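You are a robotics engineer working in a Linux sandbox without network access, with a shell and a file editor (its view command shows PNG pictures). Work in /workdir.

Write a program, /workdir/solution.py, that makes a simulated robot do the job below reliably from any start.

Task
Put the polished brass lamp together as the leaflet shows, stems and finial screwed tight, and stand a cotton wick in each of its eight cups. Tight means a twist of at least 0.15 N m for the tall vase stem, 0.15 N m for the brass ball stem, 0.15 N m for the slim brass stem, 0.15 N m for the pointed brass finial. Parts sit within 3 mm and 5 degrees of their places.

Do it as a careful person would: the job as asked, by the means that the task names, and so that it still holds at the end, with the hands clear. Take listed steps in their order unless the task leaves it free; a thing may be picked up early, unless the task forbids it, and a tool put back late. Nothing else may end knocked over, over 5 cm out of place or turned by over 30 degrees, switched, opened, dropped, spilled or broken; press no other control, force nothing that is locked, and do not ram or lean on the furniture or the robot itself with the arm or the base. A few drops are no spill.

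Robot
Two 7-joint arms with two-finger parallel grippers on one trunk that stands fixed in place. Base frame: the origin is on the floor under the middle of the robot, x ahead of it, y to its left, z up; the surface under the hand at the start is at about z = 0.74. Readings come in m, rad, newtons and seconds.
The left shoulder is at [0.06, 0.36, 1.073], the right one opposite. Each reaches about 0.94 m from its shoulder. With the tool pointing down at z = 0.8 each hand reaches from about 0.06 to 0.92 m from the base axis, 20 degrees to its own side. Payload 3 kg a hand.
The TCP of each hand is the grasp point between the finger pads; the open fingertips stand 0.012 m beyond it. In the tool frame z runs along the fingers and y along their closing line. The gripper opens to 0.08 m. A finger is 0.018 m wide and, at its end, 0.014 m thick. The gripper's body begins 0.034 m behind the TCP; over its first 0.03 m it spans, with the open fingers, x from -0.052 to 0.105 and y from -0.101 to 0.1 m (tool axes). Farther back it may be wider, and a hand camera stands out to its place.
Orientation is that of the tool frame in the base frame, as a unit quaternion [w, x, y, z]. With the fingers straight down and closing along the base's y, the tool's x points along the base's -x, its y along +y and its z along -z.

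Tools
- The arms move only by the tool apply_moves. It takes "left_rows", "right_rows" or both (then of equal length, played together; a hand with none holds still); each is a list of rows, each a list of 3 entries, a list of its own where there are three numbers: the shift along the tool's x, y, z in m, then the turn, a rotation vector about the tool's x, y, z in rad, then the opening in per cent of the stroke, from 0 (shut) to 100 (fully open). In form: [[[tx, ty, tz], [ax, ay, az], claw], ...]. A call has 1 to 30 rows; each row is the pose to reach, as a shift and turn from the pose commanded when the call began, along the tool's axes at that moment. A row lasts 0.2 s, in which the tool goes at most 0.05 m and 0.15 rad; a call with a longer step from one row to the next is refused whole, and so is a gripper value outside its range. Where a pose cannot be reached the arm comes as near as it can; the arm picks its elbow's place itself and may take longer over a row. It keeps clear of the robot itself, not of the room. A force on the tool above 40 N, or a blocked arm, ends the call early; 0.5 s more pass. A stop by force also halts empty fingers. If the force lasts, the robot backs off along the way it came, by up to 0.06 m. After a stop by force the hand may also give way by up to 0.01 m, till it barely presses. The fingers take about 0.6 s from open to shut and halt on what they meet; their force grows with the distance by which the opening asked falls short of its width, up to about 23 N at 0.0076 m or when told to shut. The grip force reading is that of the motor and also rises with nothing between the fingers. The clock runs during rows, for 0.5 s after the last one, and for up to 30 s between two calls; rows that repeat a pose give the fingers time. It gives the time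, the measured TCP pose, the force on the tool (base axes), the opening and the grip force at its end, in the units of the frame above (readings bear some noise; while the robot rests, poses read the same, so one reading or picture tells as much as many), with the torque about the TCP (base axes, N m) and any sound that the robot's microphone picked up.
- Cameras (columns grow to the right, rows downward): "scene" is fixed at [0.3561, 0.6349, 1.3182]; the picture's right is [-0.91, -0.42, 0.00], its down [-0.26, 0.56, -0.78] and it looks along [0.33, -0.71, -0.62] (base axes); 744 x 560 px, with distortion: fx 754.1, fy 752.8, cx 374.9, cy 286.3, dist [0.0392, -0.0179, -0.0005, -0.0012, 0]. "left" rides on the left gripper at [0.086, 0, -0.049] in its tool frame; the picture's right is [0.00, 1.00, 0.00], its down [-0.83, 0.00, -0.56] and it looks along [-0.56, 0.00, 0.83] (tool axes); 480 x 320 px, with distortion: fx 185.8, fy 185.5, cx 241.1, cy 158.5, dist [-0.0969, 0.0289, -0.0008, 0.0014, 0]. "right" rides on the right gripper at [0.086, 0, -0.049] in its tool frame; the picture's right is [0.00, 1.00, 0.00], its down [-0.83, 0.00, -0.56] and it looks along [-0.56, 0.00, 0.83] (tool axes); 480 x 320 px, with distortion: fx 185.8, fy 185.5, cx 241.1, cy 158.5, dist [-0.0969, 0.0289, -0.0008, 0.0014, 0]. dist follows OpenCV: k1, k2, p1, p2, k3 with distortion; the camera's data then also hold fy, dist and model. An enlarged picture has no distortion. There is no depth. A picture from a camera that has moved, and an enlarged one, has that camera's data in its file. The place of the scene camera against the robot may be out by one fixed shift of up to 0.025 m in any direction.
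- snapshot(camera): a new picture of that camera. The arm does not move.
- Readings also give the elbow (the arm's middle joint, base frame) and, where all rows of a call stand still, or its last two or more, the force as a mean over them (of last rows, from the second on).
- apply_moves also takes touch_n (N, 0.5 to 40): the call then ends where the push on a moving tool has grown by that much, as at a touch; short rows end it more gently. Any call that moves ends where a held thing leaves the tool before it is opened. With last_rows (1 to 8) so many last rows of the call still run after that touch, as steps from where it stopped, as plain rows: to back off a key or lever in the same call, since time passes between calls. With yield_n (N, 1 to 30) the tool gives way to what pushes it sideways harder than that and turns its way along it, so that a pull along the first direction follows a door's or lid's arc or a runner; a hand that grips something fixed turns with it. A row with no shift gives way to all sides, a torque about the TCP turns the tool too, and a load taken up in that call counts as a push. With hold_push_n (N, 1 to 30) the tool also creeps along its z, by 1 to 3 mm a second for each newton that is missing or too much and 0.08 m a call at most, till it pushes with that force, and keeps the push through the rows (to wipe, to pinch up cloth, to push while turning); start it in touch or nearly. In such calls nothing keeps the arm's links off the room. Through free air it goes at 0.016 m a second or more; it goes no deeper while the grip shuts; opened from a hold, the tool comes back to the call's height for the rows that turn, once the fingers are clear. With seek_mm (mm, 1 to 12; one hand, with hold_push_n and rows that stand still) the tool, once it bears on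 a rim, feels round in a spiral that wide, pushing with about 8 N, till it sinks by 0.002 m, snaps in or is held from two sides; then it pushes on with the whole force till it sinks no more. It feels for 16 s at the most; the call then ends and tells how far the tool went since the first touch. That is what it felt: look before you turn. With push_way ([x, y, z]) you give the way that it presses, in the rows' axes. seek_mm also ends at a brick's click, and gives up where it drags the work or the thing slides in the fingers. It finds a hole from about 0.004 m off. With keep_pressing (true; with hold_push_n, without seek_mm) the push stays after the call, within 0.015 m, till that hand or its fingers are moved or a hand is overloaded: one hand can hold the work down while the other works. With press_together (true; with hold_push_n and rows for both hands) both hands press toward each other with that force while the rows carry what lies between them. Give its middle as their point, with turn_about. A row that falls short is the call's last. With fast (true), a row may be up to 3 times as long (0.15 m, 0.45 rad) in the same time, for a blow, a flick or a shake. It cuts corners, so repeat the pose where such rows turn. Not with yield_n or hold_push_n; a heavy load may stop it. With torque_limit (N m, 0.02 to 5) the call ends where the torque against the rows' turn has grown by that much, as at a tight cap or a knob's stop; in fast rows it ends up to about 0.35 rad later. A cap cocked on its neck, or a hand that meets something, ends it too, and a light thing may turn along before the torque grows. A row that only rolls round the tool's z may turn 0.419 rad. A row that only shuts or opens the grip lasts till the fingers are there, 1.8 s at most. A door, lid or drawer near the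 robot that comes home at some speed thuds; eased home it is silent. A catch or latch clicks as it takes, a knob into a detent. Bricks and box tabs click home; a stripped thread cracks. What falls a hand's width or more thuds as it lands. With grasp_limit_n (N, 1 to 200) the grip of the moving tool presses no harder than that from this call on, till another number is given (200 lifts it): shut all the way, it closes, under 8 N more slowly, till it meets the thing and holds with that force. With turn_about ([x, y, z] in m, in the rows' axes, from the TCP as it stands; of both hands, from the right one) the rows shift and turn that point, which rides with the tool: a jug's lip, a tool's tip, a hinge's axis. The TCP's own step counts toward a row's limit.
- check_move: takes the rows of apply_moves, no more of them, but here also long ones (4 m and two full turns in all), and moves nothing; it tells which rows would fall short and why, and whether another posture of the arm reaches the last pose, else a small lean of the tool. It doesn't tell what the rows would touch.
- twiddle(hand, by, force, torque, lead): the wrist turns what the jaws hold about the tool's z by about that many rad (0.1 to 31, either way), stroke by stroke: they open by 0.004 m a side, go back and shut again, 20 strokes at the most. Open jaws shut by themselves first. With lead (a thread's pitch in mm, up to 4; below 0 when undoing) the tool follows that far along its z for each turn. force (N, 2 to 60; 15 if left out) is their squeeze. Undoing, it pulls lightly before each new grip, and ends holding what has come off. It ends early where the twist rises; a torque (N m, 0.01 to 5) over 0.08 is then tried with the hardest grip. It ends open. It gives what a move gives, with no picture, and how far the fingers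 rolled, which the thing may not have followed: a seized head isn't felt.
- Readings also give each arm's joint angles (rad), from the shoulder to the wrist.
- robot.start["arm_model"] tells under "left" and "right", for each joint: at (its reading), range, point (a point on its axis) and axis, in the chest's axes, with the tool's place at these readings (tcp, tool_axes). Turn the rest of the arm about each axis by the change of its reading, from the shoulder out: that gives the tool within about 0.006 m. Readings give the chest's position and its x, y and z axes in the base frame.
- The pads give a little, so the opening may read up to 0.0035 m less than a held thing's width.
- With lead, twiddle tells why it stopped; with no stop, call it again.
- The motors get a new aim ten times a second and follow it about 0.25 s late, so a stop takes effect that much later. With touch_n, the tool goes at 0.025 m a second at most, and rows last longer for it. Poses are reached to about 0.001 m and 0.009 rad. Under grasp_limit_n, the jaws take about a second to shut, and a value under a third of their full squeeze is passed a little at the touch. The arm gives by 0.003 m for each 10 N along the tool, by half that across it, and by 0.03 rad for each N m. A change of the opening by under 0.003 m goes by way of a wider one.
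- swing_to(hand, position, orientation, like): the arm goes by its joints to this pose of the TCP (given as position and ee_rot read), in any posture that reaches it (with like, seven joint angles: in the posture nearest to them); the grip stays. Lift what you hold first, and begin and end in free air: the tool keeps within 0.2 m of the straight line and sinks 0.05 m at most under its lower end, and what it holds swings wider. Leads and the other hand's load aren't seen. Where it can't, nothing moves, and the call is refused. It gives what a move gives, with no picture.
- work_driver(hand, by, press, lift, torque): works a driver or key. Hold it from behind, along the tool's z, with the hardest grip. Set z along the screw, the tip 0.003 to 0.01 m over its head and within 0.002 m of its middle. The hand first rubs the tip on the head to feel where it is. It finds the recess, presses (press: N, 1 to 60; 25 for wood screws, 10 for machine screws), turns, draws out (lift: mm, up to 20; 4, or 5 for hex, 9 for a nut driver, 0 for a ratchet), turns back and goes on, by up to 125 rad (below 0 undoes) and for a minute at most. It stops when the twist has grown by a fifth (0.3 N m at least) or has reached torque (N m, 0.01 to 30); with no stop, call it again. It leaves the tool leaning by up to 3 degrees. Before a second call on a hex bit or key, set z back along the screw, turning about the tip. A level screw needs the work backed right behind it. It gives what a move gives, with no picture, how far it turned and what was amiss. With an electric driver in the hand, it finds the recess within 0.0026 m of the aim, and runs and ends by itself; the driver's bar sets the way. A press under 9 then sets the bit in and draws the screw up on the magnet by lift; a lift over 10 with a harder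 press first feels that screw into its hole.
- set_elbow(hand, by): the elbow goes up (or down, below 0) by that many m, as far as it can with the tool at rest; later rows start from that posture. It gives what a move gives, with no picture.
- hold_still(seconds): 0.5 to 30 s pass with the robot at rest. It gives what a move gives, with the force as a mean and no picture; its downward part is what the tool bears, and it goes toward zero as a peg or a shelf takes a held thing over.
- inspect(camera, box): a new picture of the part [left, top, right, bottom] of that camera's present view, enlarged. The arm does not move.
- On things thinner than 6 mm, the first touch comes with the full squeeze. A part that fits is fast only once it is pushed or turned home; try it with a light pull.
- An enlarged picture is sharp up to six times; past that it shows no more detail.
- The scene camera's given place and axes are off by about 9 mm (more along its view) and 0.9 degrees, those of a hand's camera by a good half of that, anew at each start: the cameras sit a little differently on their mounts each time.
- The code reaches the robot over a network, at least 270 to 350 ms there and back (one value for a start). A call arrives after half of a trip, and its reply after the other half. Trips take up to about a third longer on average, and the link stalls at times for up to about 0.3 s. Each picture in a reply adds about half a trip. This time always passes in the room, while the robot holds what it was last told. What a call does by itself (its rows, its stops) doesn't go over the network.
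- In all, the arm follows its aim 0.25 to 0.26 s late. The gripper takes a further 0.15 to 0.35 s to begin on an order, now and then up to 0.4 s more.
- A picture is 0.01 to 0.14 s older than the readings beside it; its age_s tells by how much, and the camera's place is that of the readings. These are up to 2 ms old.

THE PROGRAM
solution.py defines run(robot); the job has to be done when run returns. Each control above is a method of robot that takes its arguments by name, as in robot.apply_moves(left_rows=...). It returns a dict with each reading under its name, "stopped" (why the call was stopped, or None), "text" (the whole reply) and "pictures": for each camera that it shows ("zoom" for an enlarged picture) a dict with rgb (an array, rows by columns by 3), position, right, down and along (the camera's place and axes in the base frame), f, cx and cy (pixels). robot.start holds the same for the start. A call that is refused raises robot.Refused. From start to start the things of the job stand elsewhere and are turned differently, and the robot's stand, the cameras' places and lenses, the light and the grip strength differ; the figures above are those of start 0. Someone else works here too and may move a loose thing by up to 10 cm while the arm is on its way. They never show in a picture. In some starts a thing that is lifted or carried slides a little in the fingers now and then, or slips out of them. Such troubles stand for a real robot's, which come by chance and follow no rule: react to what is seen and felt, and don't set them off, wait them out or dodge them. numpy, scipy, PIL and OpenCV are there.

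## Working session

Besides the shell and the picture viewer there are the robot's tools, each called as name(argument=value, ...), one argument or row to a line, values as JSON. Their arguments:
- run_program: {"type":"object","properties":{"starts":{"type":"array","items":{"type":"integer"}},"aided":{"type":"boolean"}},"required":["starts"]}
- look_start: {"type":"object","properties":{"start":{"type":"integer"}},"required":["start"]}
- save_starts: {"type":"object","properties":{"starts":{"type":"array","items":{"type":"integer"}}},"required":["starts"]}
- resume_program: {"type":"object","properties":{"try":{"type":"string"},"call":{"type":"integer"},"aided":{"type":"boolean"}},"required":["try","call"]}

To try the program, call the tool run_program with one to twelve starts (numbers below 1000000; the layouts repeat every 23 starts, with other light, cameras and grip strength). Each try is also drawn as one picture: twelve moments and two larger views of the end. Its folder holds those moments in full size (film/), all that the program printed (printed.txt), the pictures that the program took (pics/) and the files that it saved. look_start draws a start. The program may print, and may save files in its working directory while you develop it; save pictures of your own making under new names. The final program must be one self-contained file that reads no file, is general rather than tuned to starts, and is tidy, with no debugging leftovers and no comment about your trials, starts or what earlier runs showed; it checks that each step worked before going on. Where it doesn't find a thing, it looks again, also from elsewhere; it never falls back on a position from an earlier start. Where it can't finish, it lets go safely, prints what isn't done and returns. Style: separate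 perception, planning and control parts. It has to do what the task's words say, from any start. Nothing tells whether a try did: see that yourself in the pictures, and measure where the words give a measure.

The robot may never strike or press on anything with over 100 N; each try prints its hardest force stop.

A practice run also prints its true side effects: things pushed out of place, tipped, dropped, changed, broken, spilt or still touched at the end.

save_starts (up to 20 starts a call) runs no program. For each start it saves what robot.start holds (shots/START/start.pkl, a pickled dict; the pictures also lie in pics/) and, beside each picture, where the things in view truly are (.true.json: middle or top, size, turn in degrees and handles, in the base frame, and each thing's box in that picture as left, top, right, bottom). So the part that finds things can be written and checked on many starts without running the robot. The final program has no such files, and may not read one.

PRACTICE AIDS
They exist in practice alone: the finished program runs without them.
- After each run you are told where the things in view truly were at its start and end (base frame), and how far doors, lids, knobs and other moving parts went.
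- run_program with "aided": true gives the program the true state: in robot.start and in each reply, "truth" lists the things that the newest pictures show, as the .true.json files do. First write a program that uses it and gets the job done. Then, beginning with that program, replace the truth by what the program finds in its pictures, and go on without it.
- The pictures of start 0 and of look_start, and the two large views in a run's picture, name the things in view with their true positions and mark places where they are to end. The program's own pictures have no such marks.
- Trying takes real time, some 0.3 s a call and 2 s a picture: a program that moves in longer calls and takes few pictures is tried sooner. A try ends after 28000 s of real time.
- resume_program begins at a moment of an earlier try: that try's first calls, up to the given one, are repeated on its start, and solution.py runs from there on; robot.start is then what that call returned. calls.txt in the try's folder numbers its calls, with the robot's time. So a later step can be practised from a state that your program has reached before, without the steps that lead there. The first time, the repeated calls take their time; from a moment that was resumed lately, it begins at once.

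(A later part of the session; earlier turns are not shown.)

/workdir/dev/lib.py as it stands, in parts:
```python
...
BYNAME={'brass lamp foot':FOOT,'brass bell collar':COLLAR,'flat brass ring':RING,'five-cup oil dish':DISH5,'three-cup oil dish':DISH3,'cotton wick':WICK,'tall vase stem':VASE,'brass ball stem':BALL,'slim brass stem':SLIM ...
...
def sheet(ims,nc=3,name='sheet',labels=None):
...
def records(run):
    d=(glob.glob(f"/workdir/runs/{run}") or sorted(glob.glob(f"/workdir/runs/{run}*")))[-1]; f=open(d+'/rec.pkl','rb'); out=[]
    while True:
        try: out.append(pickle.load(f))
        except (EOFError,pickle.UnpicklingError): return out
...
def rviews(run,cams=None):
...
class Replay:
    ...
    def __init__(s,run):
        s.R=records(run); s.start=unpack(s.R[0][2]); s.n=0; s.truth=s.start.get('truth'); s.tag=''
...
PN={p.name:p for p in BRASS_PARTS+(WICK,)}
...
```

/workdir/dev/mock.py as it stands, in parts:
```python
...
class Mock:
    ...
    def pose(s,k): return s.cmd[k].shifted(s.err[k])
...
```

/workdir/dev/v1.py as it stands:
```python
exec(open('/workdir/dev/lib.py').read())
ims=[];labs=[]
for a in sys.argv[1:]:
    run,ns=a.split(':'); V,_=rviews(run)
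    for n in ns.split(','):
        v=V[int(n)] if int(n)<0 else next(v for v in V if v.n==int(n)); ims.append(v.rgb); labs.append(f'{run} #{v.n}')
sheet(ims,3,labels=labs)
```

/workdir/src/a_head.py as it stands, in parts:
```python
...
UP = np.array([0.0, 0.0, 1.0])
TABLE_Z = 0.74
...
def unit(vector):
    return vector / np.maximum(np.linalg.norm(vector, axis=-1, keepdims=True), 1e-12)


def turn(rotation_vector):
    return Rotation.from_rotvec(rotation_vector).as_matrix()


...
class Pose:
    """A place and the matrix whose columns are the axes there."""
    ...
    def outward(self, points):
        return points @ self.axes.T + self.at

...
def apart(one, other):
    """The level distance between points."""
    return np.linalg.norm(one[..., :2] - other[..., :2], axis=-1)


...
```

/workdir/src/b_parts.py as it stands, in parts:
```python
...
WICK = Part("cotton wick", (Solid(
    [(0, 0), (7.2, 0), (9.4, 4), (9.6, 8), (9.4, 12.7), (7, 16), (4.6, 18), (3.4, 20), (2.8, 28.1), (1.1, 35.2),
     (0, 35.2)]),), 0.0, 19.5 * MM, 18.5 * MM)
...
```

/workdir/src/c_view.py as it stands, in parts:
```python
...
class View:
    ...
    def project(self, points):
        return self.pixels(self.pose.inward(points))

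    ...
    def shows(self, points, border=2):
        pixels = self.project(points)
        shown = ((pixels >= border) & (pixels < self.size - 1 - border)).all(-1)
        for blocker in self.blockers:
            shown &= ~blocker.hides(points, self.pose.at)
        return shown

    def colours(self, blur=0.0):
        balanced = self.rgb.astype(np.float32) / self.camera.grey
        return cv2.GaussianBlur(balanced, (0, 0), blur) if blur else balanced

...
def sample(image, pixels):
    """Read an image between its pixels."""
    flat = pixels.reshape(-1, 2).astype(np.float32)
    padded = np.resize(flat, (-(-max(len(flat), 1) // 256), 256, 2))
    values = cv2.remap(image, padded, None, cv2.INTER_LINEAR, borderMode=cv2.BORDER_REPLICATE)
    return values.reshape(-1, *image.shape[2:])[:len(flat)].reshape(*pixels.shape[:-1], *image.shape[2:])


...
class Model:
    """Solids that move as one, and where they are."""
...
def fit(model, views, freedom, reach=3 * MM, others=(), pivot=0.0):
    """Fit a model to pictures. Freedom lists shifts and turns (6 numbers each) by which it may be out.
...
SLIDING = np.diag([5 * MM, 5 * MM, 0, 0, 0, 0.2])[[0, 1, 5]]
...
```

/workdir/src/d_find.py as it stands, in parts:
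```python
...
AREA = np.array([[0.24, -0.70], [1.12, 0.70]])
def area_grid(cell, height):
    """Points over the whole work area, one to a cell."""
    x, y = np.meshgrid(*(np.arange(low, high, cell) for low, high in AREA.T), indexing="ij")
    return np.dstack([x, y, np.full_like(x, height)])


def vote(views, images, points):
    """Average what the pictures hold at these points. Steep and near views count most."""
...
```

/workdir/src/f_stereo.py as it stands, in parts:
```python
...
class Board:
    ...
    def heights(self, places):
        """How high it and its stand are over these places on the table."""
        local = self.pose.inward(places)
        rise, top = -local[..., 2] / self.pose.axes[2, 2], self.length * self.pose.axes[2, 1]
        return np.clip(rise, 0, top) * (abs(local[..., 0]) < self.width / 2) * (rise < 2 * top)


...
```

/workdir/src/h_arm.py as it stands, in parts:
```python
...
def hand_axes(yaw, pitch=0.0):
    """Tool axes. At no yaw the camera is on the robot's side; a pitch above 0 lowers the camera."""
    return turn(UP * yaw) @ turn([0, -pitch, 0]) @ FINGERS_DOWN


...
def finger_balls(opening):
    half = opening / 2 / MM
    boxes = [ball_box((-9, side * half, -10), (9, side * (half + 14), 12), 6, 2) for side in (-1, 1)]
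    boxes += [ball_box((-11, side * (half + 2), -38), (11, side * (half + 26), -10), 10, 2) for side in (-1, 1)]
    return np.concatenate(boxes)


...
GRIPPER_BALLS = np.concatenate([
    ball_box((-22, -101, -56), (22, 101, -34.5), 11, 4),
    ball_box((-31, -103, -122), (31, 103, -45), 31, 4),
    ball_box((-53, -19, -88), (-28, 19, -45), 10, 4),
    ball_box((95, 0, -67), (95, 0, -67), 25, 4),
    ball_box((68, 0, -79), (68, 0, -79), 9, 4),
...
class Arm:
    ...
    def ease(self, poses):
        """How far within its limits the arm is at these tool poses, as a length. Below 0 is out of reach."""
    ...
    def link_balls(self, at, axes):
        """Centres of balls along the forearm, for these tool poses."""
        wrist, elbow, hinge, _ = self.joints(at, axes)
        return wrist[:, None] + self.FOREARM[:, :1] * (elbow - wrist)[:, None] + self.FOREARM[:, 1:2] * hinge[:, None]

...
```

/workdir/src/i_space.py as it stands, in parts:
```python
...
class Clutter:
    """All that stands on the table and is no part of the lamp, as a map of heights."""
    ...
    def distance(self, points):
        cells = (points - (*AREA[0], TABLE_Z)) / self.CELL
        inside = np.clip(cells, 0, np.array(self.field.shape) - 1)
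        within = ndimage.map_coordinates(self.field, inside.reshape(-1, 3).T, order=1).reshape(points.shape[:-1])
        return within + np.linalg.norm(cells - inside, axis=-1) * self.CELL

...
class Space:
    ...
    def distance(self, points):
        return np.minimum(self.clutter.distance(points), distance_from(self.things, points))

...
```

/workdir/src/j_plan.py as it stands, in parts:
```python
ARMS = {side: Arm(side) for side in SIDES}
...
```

View /workdir/tmp/sheet.png

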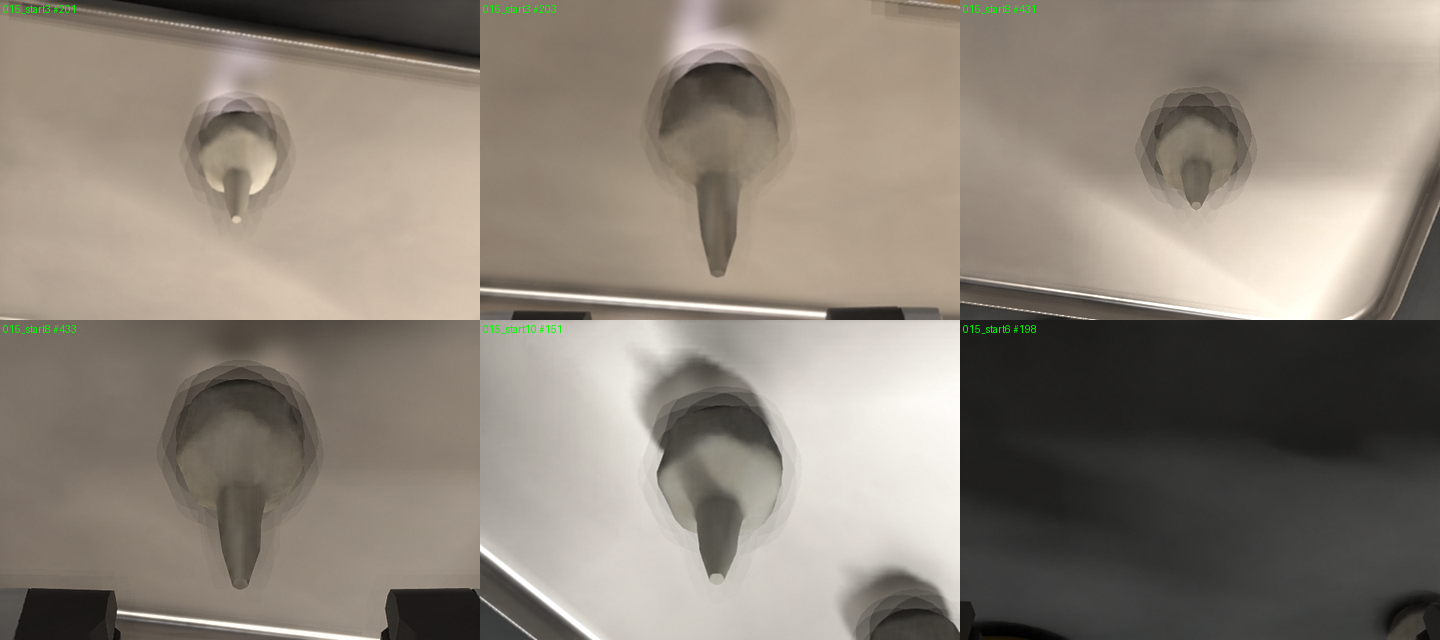

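```bash
cd /workdir; cat >> dev/lib.py <<'EOF'
import io,zlib
class Loader(pickle.Unpickler):
    def persistent_load(s,p):
        k,n=p
        return {'class':lambda:globals()[n],'part':lambda:PN[n],'arm':lambda:ARMS[n],'robot':lambda:globals().get('ROBOT'),'none':lambda:None}[k]()
def checkpoint(run,n=None):
    d=sorted(glob.glob(f"/workdir/runs/{run}"))[-1]; ns=sorted(int(f.split('/ck')[-1][:-2]) for f in glob.glob(d+'/ck*.z'))
    n=ns[0] if n is None else ns[n] if n<0 else n
    job=Loader(io.BytesIO(zlib.decompress(open(f'{d}/ck{n}.z','rb').read()))).load(); c=job.bench.clutter; c.__init__(c.heights,c.open_table==0); return job
def benchmap(b,k=3,site=None):
    h=b.clutter.heights; im=cv2.applyColorMap((np.clip(h/.3,0,1)*255).astype(np.uint8),cv2.COLORMAP_TURBO)[...,::-1].copy(); im[h==0]=40; im[(h==0)&(b.clutter.open_table==0)]=110
    im=cv2.resize(im[::-1,::-1],None,fx=k,fy=k,interpolation=cv2.INTER_NEAREST); H,W=h.shape
    px=lambda p:(int((W-.5-(p[1]-AREA[0,1])/.005)*k),int((H-.5-(p[0]-AREA[0,0])/.005)*k))
    for t in b.loose+b.lamp.parts[:1]: cv2.circle(im,px(t.pose.at),int(t.part.radius/.005*k),(255,255,255) if t.part is WICK else (255,200,0),-1 if t.part is WICK else 1)
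    for a in ARMS.values(): cv2.circle(im,px(a.shoulder),int(.79/.005*k),(0,120,0),1)
    if site is not None: cv2.circle(im,px(site),int(.068/.005*k),(255,0,255),1)
    return im[:,int(10*k):-int(10*k)]
EOF
python - <<'EOF'
exec(open('/workdir/dev/lib.py').read())
for s in (0,3,5,6,8,9,10,11): pickle.dump(checkpoint(f'015_start{s}').bench,open(f'tmp/b{s}.pkl','wb'))
S=(0,3,11,1,7,18); sheet([benchmap(pickle.load(open(f'tmp/b{s}.pkl','rb')),2) for s in S],3,labels=S)
EOF
```

```text
(no output)
```

View /workdir/tmp/sheet.png

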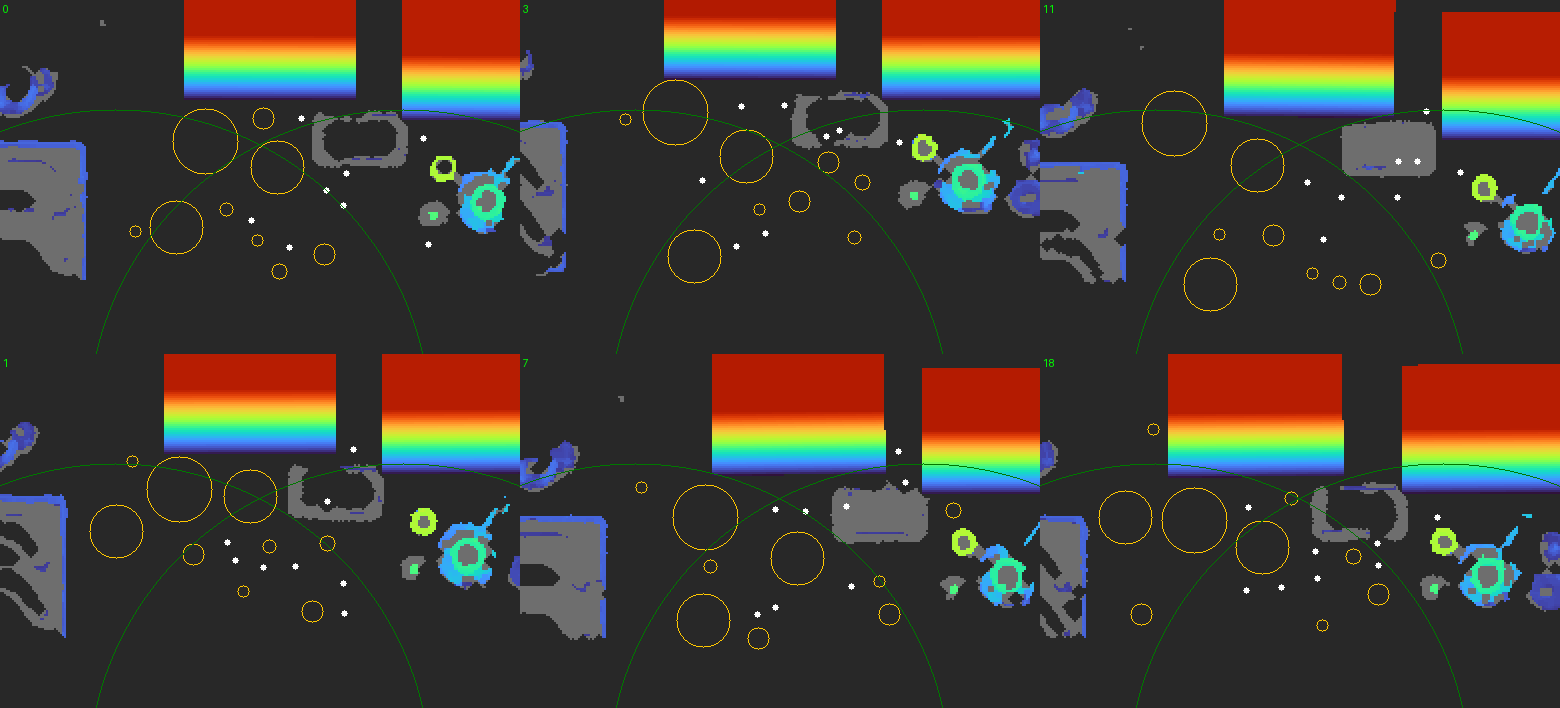

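```bash
cd /workdir; ls shots | tr '\n' ' '; python - <<'EOF'
import json,glob
for s in range(20):
    T={}
    for f in glob.glob(f'/workdir/shots/{s}/pics/*.true.json')+glob.glob(f'/workdir/shots/{s}/*.true.json'):
        d=json.load(open(f)); d=d if isinstance(d,list) else d.get('things')
        for t in d:
            c=t.get('centre') or t.get('middle'); T[(t['name'],round(c[0],3),round(c[1],3))]=t
    far=[(n.split()[-2:],x,y) for (n,x,y) in T if ('wick' in n or 'brass' in n or 'stem' in n or 'dish' in n) and 'tray' not in n and (min((x-.06)**2+(y-.36)**2,(x-.06)**2+(y+.36)**2)>.77**2 or y<-.34 and x>.66)]
    print(s,sum('cotton' in k[0] for k in T),[(' '.join(n)[:9],x,y) for n,x,y in far],[(n[:7],x,y) for n,x,y in T if n in('leaflet','steamer tube') ])
exec(open('/workdir/dev/lib.py').read())
seen={}
for name,kw,r,tag in records('014_start7'):
    for t in (r.get('truth') or []) if isinstance(r,dict) else []:
        if t['name'] not in BYNAME: seen[(t['name'],tuple(t['centre']))]=t
for t in seen.values(): print(t)
EOF
```

```text
0 1 10 11 12 13 14 15 16 17 18 19 2 3 4 5 6 7 8 9 0 8 [('bell coll', 0.826, -0.012), ('cotton wi', 0.826, -0.106), ('cotton wi', 0.775, -0.411)] []
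1 8 [('lamp foot', 0.767, 0.022), ('cotton wi', 0.883, -0.235), ('brass ste', 0.853, 0.317)] []
2 8 [('lamp foot', 0.824, -0.047), ('oil dish', 0.812, 0.12), ('cotton wi', 0.723, -0.356), ('vase stem', 0.668, -0.366)] []
3 8 [('oil dish', 0.836, 0.258), ('cotton wi', 0.856, 0.095), ('cotton wi', 0.861, -0.013)] []
4 8 [('brass ste', 0.851, 0.347)] []
5 8 [('vase stem', 0.756, -0.025)] []
6 8 [('cotton wi', 0.762, 0.01)] []
7 8 [('cotton wi', 0.878, -0.299), ('ball stem', 0.731, -0.436)] []
8 8 [('cotton wi', 0.749, 0.016), ('cotton wi', 0.789, -0.016), ('cotton wi', 0.691, -0.407)] []
9 8 [('cotton wi', 0.706, -0.399), ('brass ste', 0.863, 0.292)] []
10 8 [('cotton wi', 0.756, -0.381), ('cotton wi', 0.782, -0.023)] []
11 8 [('cotton wi', 0.691, -0.403), ('cotton wi', 0.843, -0.319)] []
12 8 [('brass ste', 0.856, 0.277)] []
13 8 [('oil dish', 0.849, 0.252), ('cotton wi', 0.817, -0.082), ('cotton wi', 0.751, -0.358)] []
14 8 [('cotton wi', 0.902, -0.244)] []
15 8 [('cotton wi', 0.695, -0.395), ('brass ste', 0.885, 0.248)] []
16 8 [('cotton wi', 0.8, -0.004), ('cotton wi', 0.742, -0.504), ('brass ste', 0.826, 0.175)] []
17 8 [('bell coll', 0.839, 0.344), ('cotton wi', 0.78, 0.059)] []
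18 8 [('cotton wi', 0.713, -0.347), ('vase stem', 0.761, 0.019), ('brass ste', 0.933, 0.365)] []
19 8 [('cotton wi', 0.778, 0.051)] []
```

```bash
cd /workdir; python - <<'EOF'
exec(open('/workdir/dev/lib.py').read())
for s in (0,11,3,10):
    seen={}
    for name,kw,r,tag in records(f'015_start{s}'):
        for t in (r.get('truth') or []) if isinstance(r,dict) else []:
            if t['name'] not in BYNAME: seen[(t['name'],tuple(t['centre']))]=t
    print(s)
    for t in seen.values(): print('  ',t['name'],t['centre'],t['size'],t['yaw'],t['tilt'],t['foot_top_z'])
    for b in checkpoint(f'015_start{s}').scout.boards: print('  B',b.pose.at,b.width,b.pose.axes[:,1])
EOF
python dev/v1.py 015_start11:-1 >/dev/null; ls runs/015_start11/film | head -3
```

```text
0
  B [ 0.8212 -0.5288  0.74  ] 0.3409478976432708 [ 0.506  -0.0022  0.8625]
  B [ 0.8716 -0.0272  0.74  ] 0.4281250486496162 [ 0.51   -0.0005  0.8602]
11
  B [ 0.7704 -0.5297  0.74  ] 0.3408486480063968 [ 0.5086 -0.0006  0.861 ]
  B [ 0.8278 -0.0235  0.74  ] 0.4271966224751492 [ 0.5091 -0.0036  0.8607]
3
  B [ 0.8696 -0.4751  0.74  ] 0.4280717731747037 [0.5177 0.0032 0.8555]
10
  B [ 0.7743 -0.5521  0.74  ] 0.28773732720103723 [ 0.4987 -0.0018  0.8668]
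  B [ 0.8241 -0.0747  0.74  ] 0.4260674901220364 [ 0.5077 -0.0113  0.8615]
00_0s.png
01_38s.png
02_77s.png
```

```bash
cd /workdir; python - <<'EOF'
exec(open('/workdir/dev/lib.py').read())
ims=[];labs=[]
for run in ('014_start7','015_start11','014_start18'):
    V,_=rviews(run); W=[v for v in V if v.side=='right' and v.dist.any() and v.tool.at[0]>.7 and -.35<v.tool.at[1]<-.2][:1]+[v for v in V if v.side=='right' and v.dist.any() and v.tool.at[0]>.7 and v.tool.at[1]<-.4][:1]
    for v in W: ims.append(cv2.resize(v.rgb[20:260,90:390],None,fx=1.7,fy=1.7,interpolation=cv2.INTER_CUBIC)); labs.append(run+str(v.tool.at.round(2)))
sheet(ims,3,labels=labs)
EOF
```

```text
(no output)
```

View /workdir/tmp/sheet.png

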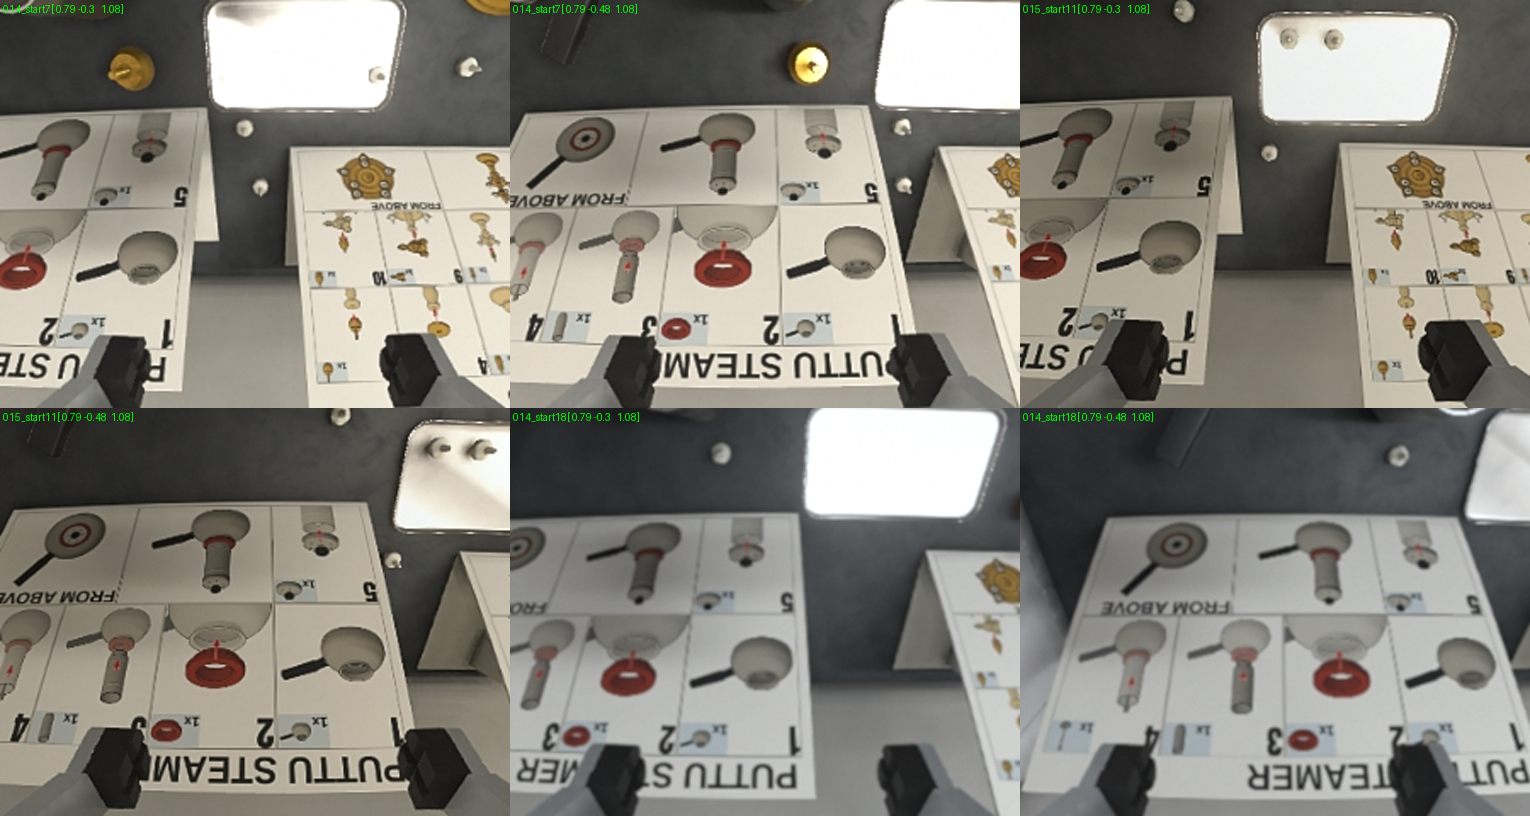

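```bash
cd /workdir; cat > dev/t12.py <<'EOF'
exec(open('/workdir/dev/lib.py').read())
def wedge(P,x0,y0,y1):
    a=np.stack([-(P[...,0]-x0)*.861+(P[...,2]-.74)*.509, P[...,1]-y1, y0-P[...,1], P[...,2]-1.015],-1)
    return np.linalg.norm(np.maximum(np.stack([np.maximum(a[...,0],a[...,3]),np.maximum(a[...,1],a[...,2])],-1),0),axis=-1)+np.minimum(a.max(-1),0)
def edges(b):
    h=b.clutter.heights; row=h[int((1.02-.24)/.005)]>.15; ys=-.7+.005*np.arange(len(row)); l,n=ndimage.label(row); out=[]
    for k in range(1,n+1):
        j=np.flatnonzero(l==k); col=h[:,j[len(j)//2]]; i=np.flatnonzero((col>.19)&(np.arange(len(col))>110))[0]
        out.append((.24+.005*i-col[i]*.509/.861,ys[j[0]]-.001,ys[j[-1]]+.001))
    return out
arm=ARMS['right']
def search(s,w,B=None):
    b=pickle.load(open(f'tmp/b{s}.pkl','rb')); B=B or edges(b); print(s,w,np.round(B,3).tolist())
    h=b.clutter.heights.copy(); h[int((min(x for x,_,_ in B)-.24)/.005):]=0; cl=Clutter(h)
    for label,gz,op in (('bulb',.011,.028),('tip',.027,.016)):
        balls=np.concatenate([GRIPPER_BALLS,finger_balls(op)]); res=[]
        for pitch,roll in itertools.product(np.arange(-1.5,1,.1),np.arange(-.8,.81,.2)):
            ax=turn(UP*np.radians(np.arange(0,360,6))[:,None])@turn([roll,0,0])@hand_axes(0,pitch)
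            for dx in (-.005,0,.005):
                at=np.array([*w,.74+gz])-ax@np.array([dx,0,.007])
                poses=[Pose(a,r) for a,r in zip(at,ax)]; e=arm.ease(poses); ok=e>0
                if not ok.any(): continue
                C=np.concatenate([arm.link_balls(at[ok],ax[ok]),at[ok,None]+balls[:,:3]@ax[ok].swapaxes(1,2)],1); r=np.r_[arm.FOREARM[:,2],balls[:,3]]
                d=np.min([wedge(C,*q) for q in B]+[cl.distance(C)],0)-r; f=(C[...,2]-.74-r); nb=len(arm.FOREARM)+len(GRIPPER_BALLS); f[:,nb:]+=.02*(f[:,nb:]>0)
                m=np.minimum(d,f).min(1); i=m.argmax(); res.append((round(m[i]*1000,1),round(pitch,1),round(roll,1),int(np.flatnonzero(ok)[i]*6),dx,round(e[ok][i]*1000)))
        res.sort(reverse=True); print('  ',label,[tuple(map(float,r)) for r in res[:3]],'| no roll',[tuple(map(float,r)) for r in res if r[2]==0][:2])
search(7,(.878,-.299)); search(11,(.843,-.319)); search(1,(.883,-.235)); search(1,(.902,-.244)); search(18,(.713,-.347)); search(0,(.775,-.411)); search(16,(.742,-.504))
EOF
time python dev/t12.py
```

```text
7 (0.878, -0.299) [[0.768, -0.701, -0.359], [0.816, -0.261, 0.166]]
   bulb [(-2.5, -0.1, 0.4, 276.0, -0.005, 25.0), (-2.6, 0.0, 0.4, 282.0, 0.0, 25.0), (-4.0, 0.1, 0.4, 282.0, 0.005, 24.0)] | no roll [(-31.3, -0.9, -0.0, 168.0, 0.005, 11.0), (-31.9, -0.9, -0.0, 168.0, 0.0, 11.0)]
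   tip [(3.7, -0.1, 0.6, 270.0, -0.005, 15.0), (3.1, -0.2, 0.6, 258.0, -0.005, 14.0), (2.9, 0.0, 0.4, 276.0, 0.0, 25.0)] | no roll [(-24.4, -1.0, -0.0, 162.0, 0.005, 15.0), (-24.4, -1.0, -0.0, 162.0, 0.0, 15.0)]
11 (0.843, -0.319) [[0.77, -0.701, -0.359], [0.827, -0.236, 0.186]]
   bulb [(5.9, 0.3, -0.0, 282.0, 0.0, 4.0), (5.4, 0.4, 0.2, 282.0, 0.005, 11.0), (5.0, 0.3, 0.2, 276.0, 0.0, 10.0)] | no roll [(5.9, 0.3, -0.0, 282.0, 0.0, 4.0), (4.0, 0.3, -0.0, 282.0, -0.005, 4.0)]
   tip [(19.4, -0.4, -0.4, 78.0, -0.005, 33.0), (16.9, -0.3, -0.4, 78.0, 0.0, 30.0), (16.6, -0.5, -0.4, 90.0, -0.005, 31.0)] | no roll [(6.4, 0.3, -0.0, 276.0, 0.0, 0.0), (6.4, 0.3, -0.0, 276.0, -0.005, 0.0)]
1 (0.883, -0.235) [[0.821, -0.696, -0.309], [0.87, -0.191, 0.236]]
   bulb [(8.8, -0.8, -0.2, 156.0, -0.005, 14.0), (7.8, -0.9, -0.2, 156.0, -0.005, 15.0), (6.2, -0.9, 0.2, 174.0, -0.005, 15.0)] | no roll [(5.6, -0.7, -0.0, 162.0, 0.005, 19.0), (5.6, -0.9, -0.0, 162.0, -0.005, 17.0)]
   tip [(22.9, 0.0, -0.4, 66.0, -0.005, 12.0), (21.8, -0.1, -0.4, 72.0, -0.005, 7.0), (21.1, 0.0, -0.4, 66.0, 0.0, 9.0)] | no roll [(16.9, -1.0, -0.0, 162.0, -0.005, 15.0), (16.7, -0.9, -0.0, 162.0, 0.005, 17.0)]
1 (0.902, -0.244) [[0.821, -0.696, -0.309], [0.87, -0.191, 0.236]]
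   bulb [(-2.3, 0.2, 0.4, 288.0, 0.005, 1.0), (-2.8, 0.3, -0.4, 54.0, 0.005, 7.0), (-2.9, 0.1, 0.4, 288.0, 0.0, 0.0)] | no roll [(-6.3, -1.0, -0.0, 162.0, 0.005, 16.0), (-6.4, -1.0, -0.0, 162.0, 0.0, 16.0)]
   tip [(17.0, 0.0, 0.4, 270.0, -0.005, 1.0), (13.4, 0.1, 0.4, 270.0, 0.005, 0.0), (12.3, 0.0, 0.4, 264.0, 0.0, 1.0)] | no roll [(1.8, -1.0, -0.0, 162.0, 0.005, 15.0), (1.8, -1.0, -0.0, 162.0, 0.0, 15.0)]
18 (0.713, -0.347) [[0.772, -0.696, -0.259], [0.813, -0.106, 0.326]]
   bulb [(2.1, -0.4, -0.2, 336.0, -0.005, 35.0), (1.8, -0.2, -0.2, 336.0, 0.005, 44.0), (1.7, -0.3, -0.2, 336.0, 0.0, 48.0)] | no roll [(-2.8, -0.3, -0.0, 318.0, 0.005, 42.0), (-3.4, -0.4, -0.0, 318.0, 0.0, 46.0)]
   tip [(9.8, -0.4, -0.4, 348.0, -0.005, 25.0), (9.1, -0.3, -0.4, 342.0, 0.0, 37.0), (9.0, -0.4, -0.4, 348.0, 0.0, 21.0)] | no roll [(-1.0, -0.4, -0.0, 318.0, 0.0, 46.0), (-1.8, -0.3, -0.0, 318.0, 0.005, 42.0)]
0 (0.775, -0.411) [[0.821, -0.701, -0.359], [0.871, -0.241, 0.186]]
   bulb [(16.3, -0.2, -0.2, 354.0, -0.005, 25.0), (14.3, -0.1, -0.2, 354.0, 0.005, 36.0), (13.9, -0.1, -0.2, 354.0, 0.0, 41.0)] | no roll [(9.9, -0.2, -0.0, 342.0, 0.005, 20.0), (8.3, -0.3, -0.0, 342.0, -0.005, 8.0)]
   tip [(23.1, -0.2, -0.4, 0.0, -0.005, 29.0), (21.4, -0.1, -0.4, 0.0, 0.005, 40.0), (19.8, -0.1, -0.4, 0.0, 0.0, 42.0)] | no roll [(13.1, -0.3, -0.0, 342.0, 0.0, 5.0), (10.1, -0.2, -0.0, 342.0, 0.005, 22.0)]
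16 (0.742, -0.504) [[0.769, -0.701, -0.459], [0.82, -0.341, 0.096]]
   bulb [(15.3, 0.0, -0.2, 0.0, -0.005, 32.0), (12.1, 0.0, -0.2, 0.0, 0.0, 32.0), (10.6, 0.0, -0.0, 354.0, 0.0, 33.0)] | no roll [(10.6, 0.0, -0.0, 354.0, 0.0, 33.0), (10.1, -0.1, -0.0, 354.0, -0.005, 38.0)]
   tip [(21.8, 0.0, -0.4, 0.0, -0.005, 33.0), (21.6, 0.1, -0.4, 0.0, 0.0, 29.0), (20.9, 0.1, -0.4, 0.0, 0.005, 29.0)] | no roll [(16.8, -0.1, -0.0, 348.0, -0.005, 39.0), (14.0, -0.1, -0.0, 342.0, 0.0, 39.0)]
real	0m57.908s
user	0m55.609s
sys	0m1.340s
```

```bash
cd /workdir; cat > dev/t13.py <<'EOF'
exec(open('/workdir/dev/lib.py').read())
ims=[]
for s in (0,3,5,6,10,9):
    job=checkpoint(f'015_start{s}'); cams={k:h.camera for k,h in job.hands.items()}
    V,_=rviews(f'015_start{s}',cams); V=[v for v in V if v.dist.any()][2:24]
    grid=area_grid(.005,TABLE_Z); imgs=[]
    inner=grid[20:120,60:220].reshape(-1,3)
    for v in V:
        g=v.colours(1).mean(2); ref=np.quantile(sample(g,v.project(inner[v.shows(inner)])),.4)
        imgs.append(((g>1.9*ref+10)).astype(np.float32))
    m=vote(V,imgs,grid); ims.append(cv2.resize(m[::-1,::-1].astype(np.float32),None,fx=1.8,fy=1.8))
sheet(ims,3)
# wick offsets in the cups
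for s in (8,9,11):
    run=f'015_start{s}'; ns=sorted(int(f.split('/ck')[-1][:-2]) for f in glob.glob(f'runs/{run}/ck*.z')); done=0
    job=checkpoint(run); V,_=rviews(run,{k:h.camera for k,h in job.hands.items()})
    for n in ns:
        lamp=checkpoint(run,n).bench.lamp
        if len(lamp.wicks)>done:
            done=len(lamp.wicks); w=lamp.wicks[-1]; v=next(v for v in V if v.n==n); d=[t for t in lamp.parts if t.part.cups][-1]
            cup=min(d.part.solids[1:],key=lambda c:apart(d.pose.outward(c.at),w.pose.at))
            pc,sc=fit(Model((cup,),d.pose),[v],SLIDING[:2],.002,[w.model]); c=pc.outward(cup.at); rad=unit((c-d.pose.at)*(1,1,0)); tan=np.cross(UP,rad)
            pw,sw=fit(w.model,[v],SLIDING[:2],.002)
            tw=min((t for t in v.truth if 'cotton' in t['name']),key=lambda t:apart(np.array(t['centre']),w.pose.at))
            f=lambda e:np.round([e@rad*1e3,e@tan*1e3],1)
            print(s,done,'cup-model',f(pc.at-d.pose.at),round(sc,2),'wick-cup',f(pw.at-c),round(sw,2),'truth-seen',f(np.array(tw['centre'])-pw.at),'tilt',tw['tilt'],tw['foot_top_z'][0],round(w.pose.at[2],4))
EOF
python dev/t13.py
```

```text
8 1 cup-model [1.5 0.5] 0.72 wick-cup [-1.6 -0.9] 0.93 truth-seen [ 1.2 -0.1] tilt 0 0.939 0.9392
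8 2 cup-model [ 0.9 -1.1] 0.85 wick-cup [-1.1  2.2] 1.0 truth-seen [ 0.2 -0.8] tilt 0 0.939 0.9392
8 3 cup-model [ 0.7 -0.3] 0.88 wick-cup [0.5 0.9] 0.98 truth-seen [-2.6 -0.4] tilt 0 0.939 0.9392
9 1 cup-model [0.3 0.1] 0.85 wick-cup [1.5 0.7] 0.97 truth-seen [-1.2 -0.3] tilt 0 0.939 0.9392
9 2 cup-model [0.5 0.1] 0.72 wick-cup [-1.1 -0.1] 0.99 truth-seen [0.8 0.4] tilt 0 0.939 0.9392
9 3 cup-model [0.6 0.2] 0.67 wick-cup [-1.4  0.2] 0.97 truth-seen [0.1 0.7] tilt 0 0.939 0.9392
9 4 cup-model [-0.1  0. ] 0.9 wick-cup [-0.1  0.3] 1.0 truth-seen [ 0.5 -0.7] tilt 0 0.939 0.9392
9 5 cup-model [-0.1  0. ] 0.8 wick-cup [0.6 0.3] 1.0 truth-seen [ 0.3 -0.8] tilt 0 0.939 0.9392
11 1 cup-model [0.2 0.4] 0.81 wick-cup [-0.9 -0.8] 1.0 truth-seen [ 1.2 -0.1] tilt 0 0.939 0.9392
11 2 cup-model [0.4 0.3] 0.96 wick-cup [-1.6 -0.9] 1.0 truth-seen [-0.1 -0.9] tilt 0 0.939 0.9392
11 3 cup-model [ 0.3 -0. ] 0.9 wick-cup [-1.1  0.3] 0.99 truth-seen [-0.7 -0.7] tilt 0 0.939 0.9392
11 4 cup-model [ 0.2 -0.3] 0.92 wick-cup [-0.2  0.9] 1.0 truth-seen [-1.   0.8] tilt 0 0.939 0.9392
11 5 cup-model [ 0.4 -0.2] 0.94 wick-cup [0.2 0.7] 0.99 truth-seen [-0.   0.7] tilt 0 0.939 0.9392
11 6 cup-model [0.3 0.2] 0.2 wick-cup [0.8 1. ] 0.56 truth-seen [ 0.9 -0.5] tilt 0 1.029 1.0292
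11 7 cup-model [ 0.1 -0.3] 0.61 wick-cup [0.6 0.7] 0.99 truth-seen [-1.2  0.1] tilt 0 1.029 1.0292
```

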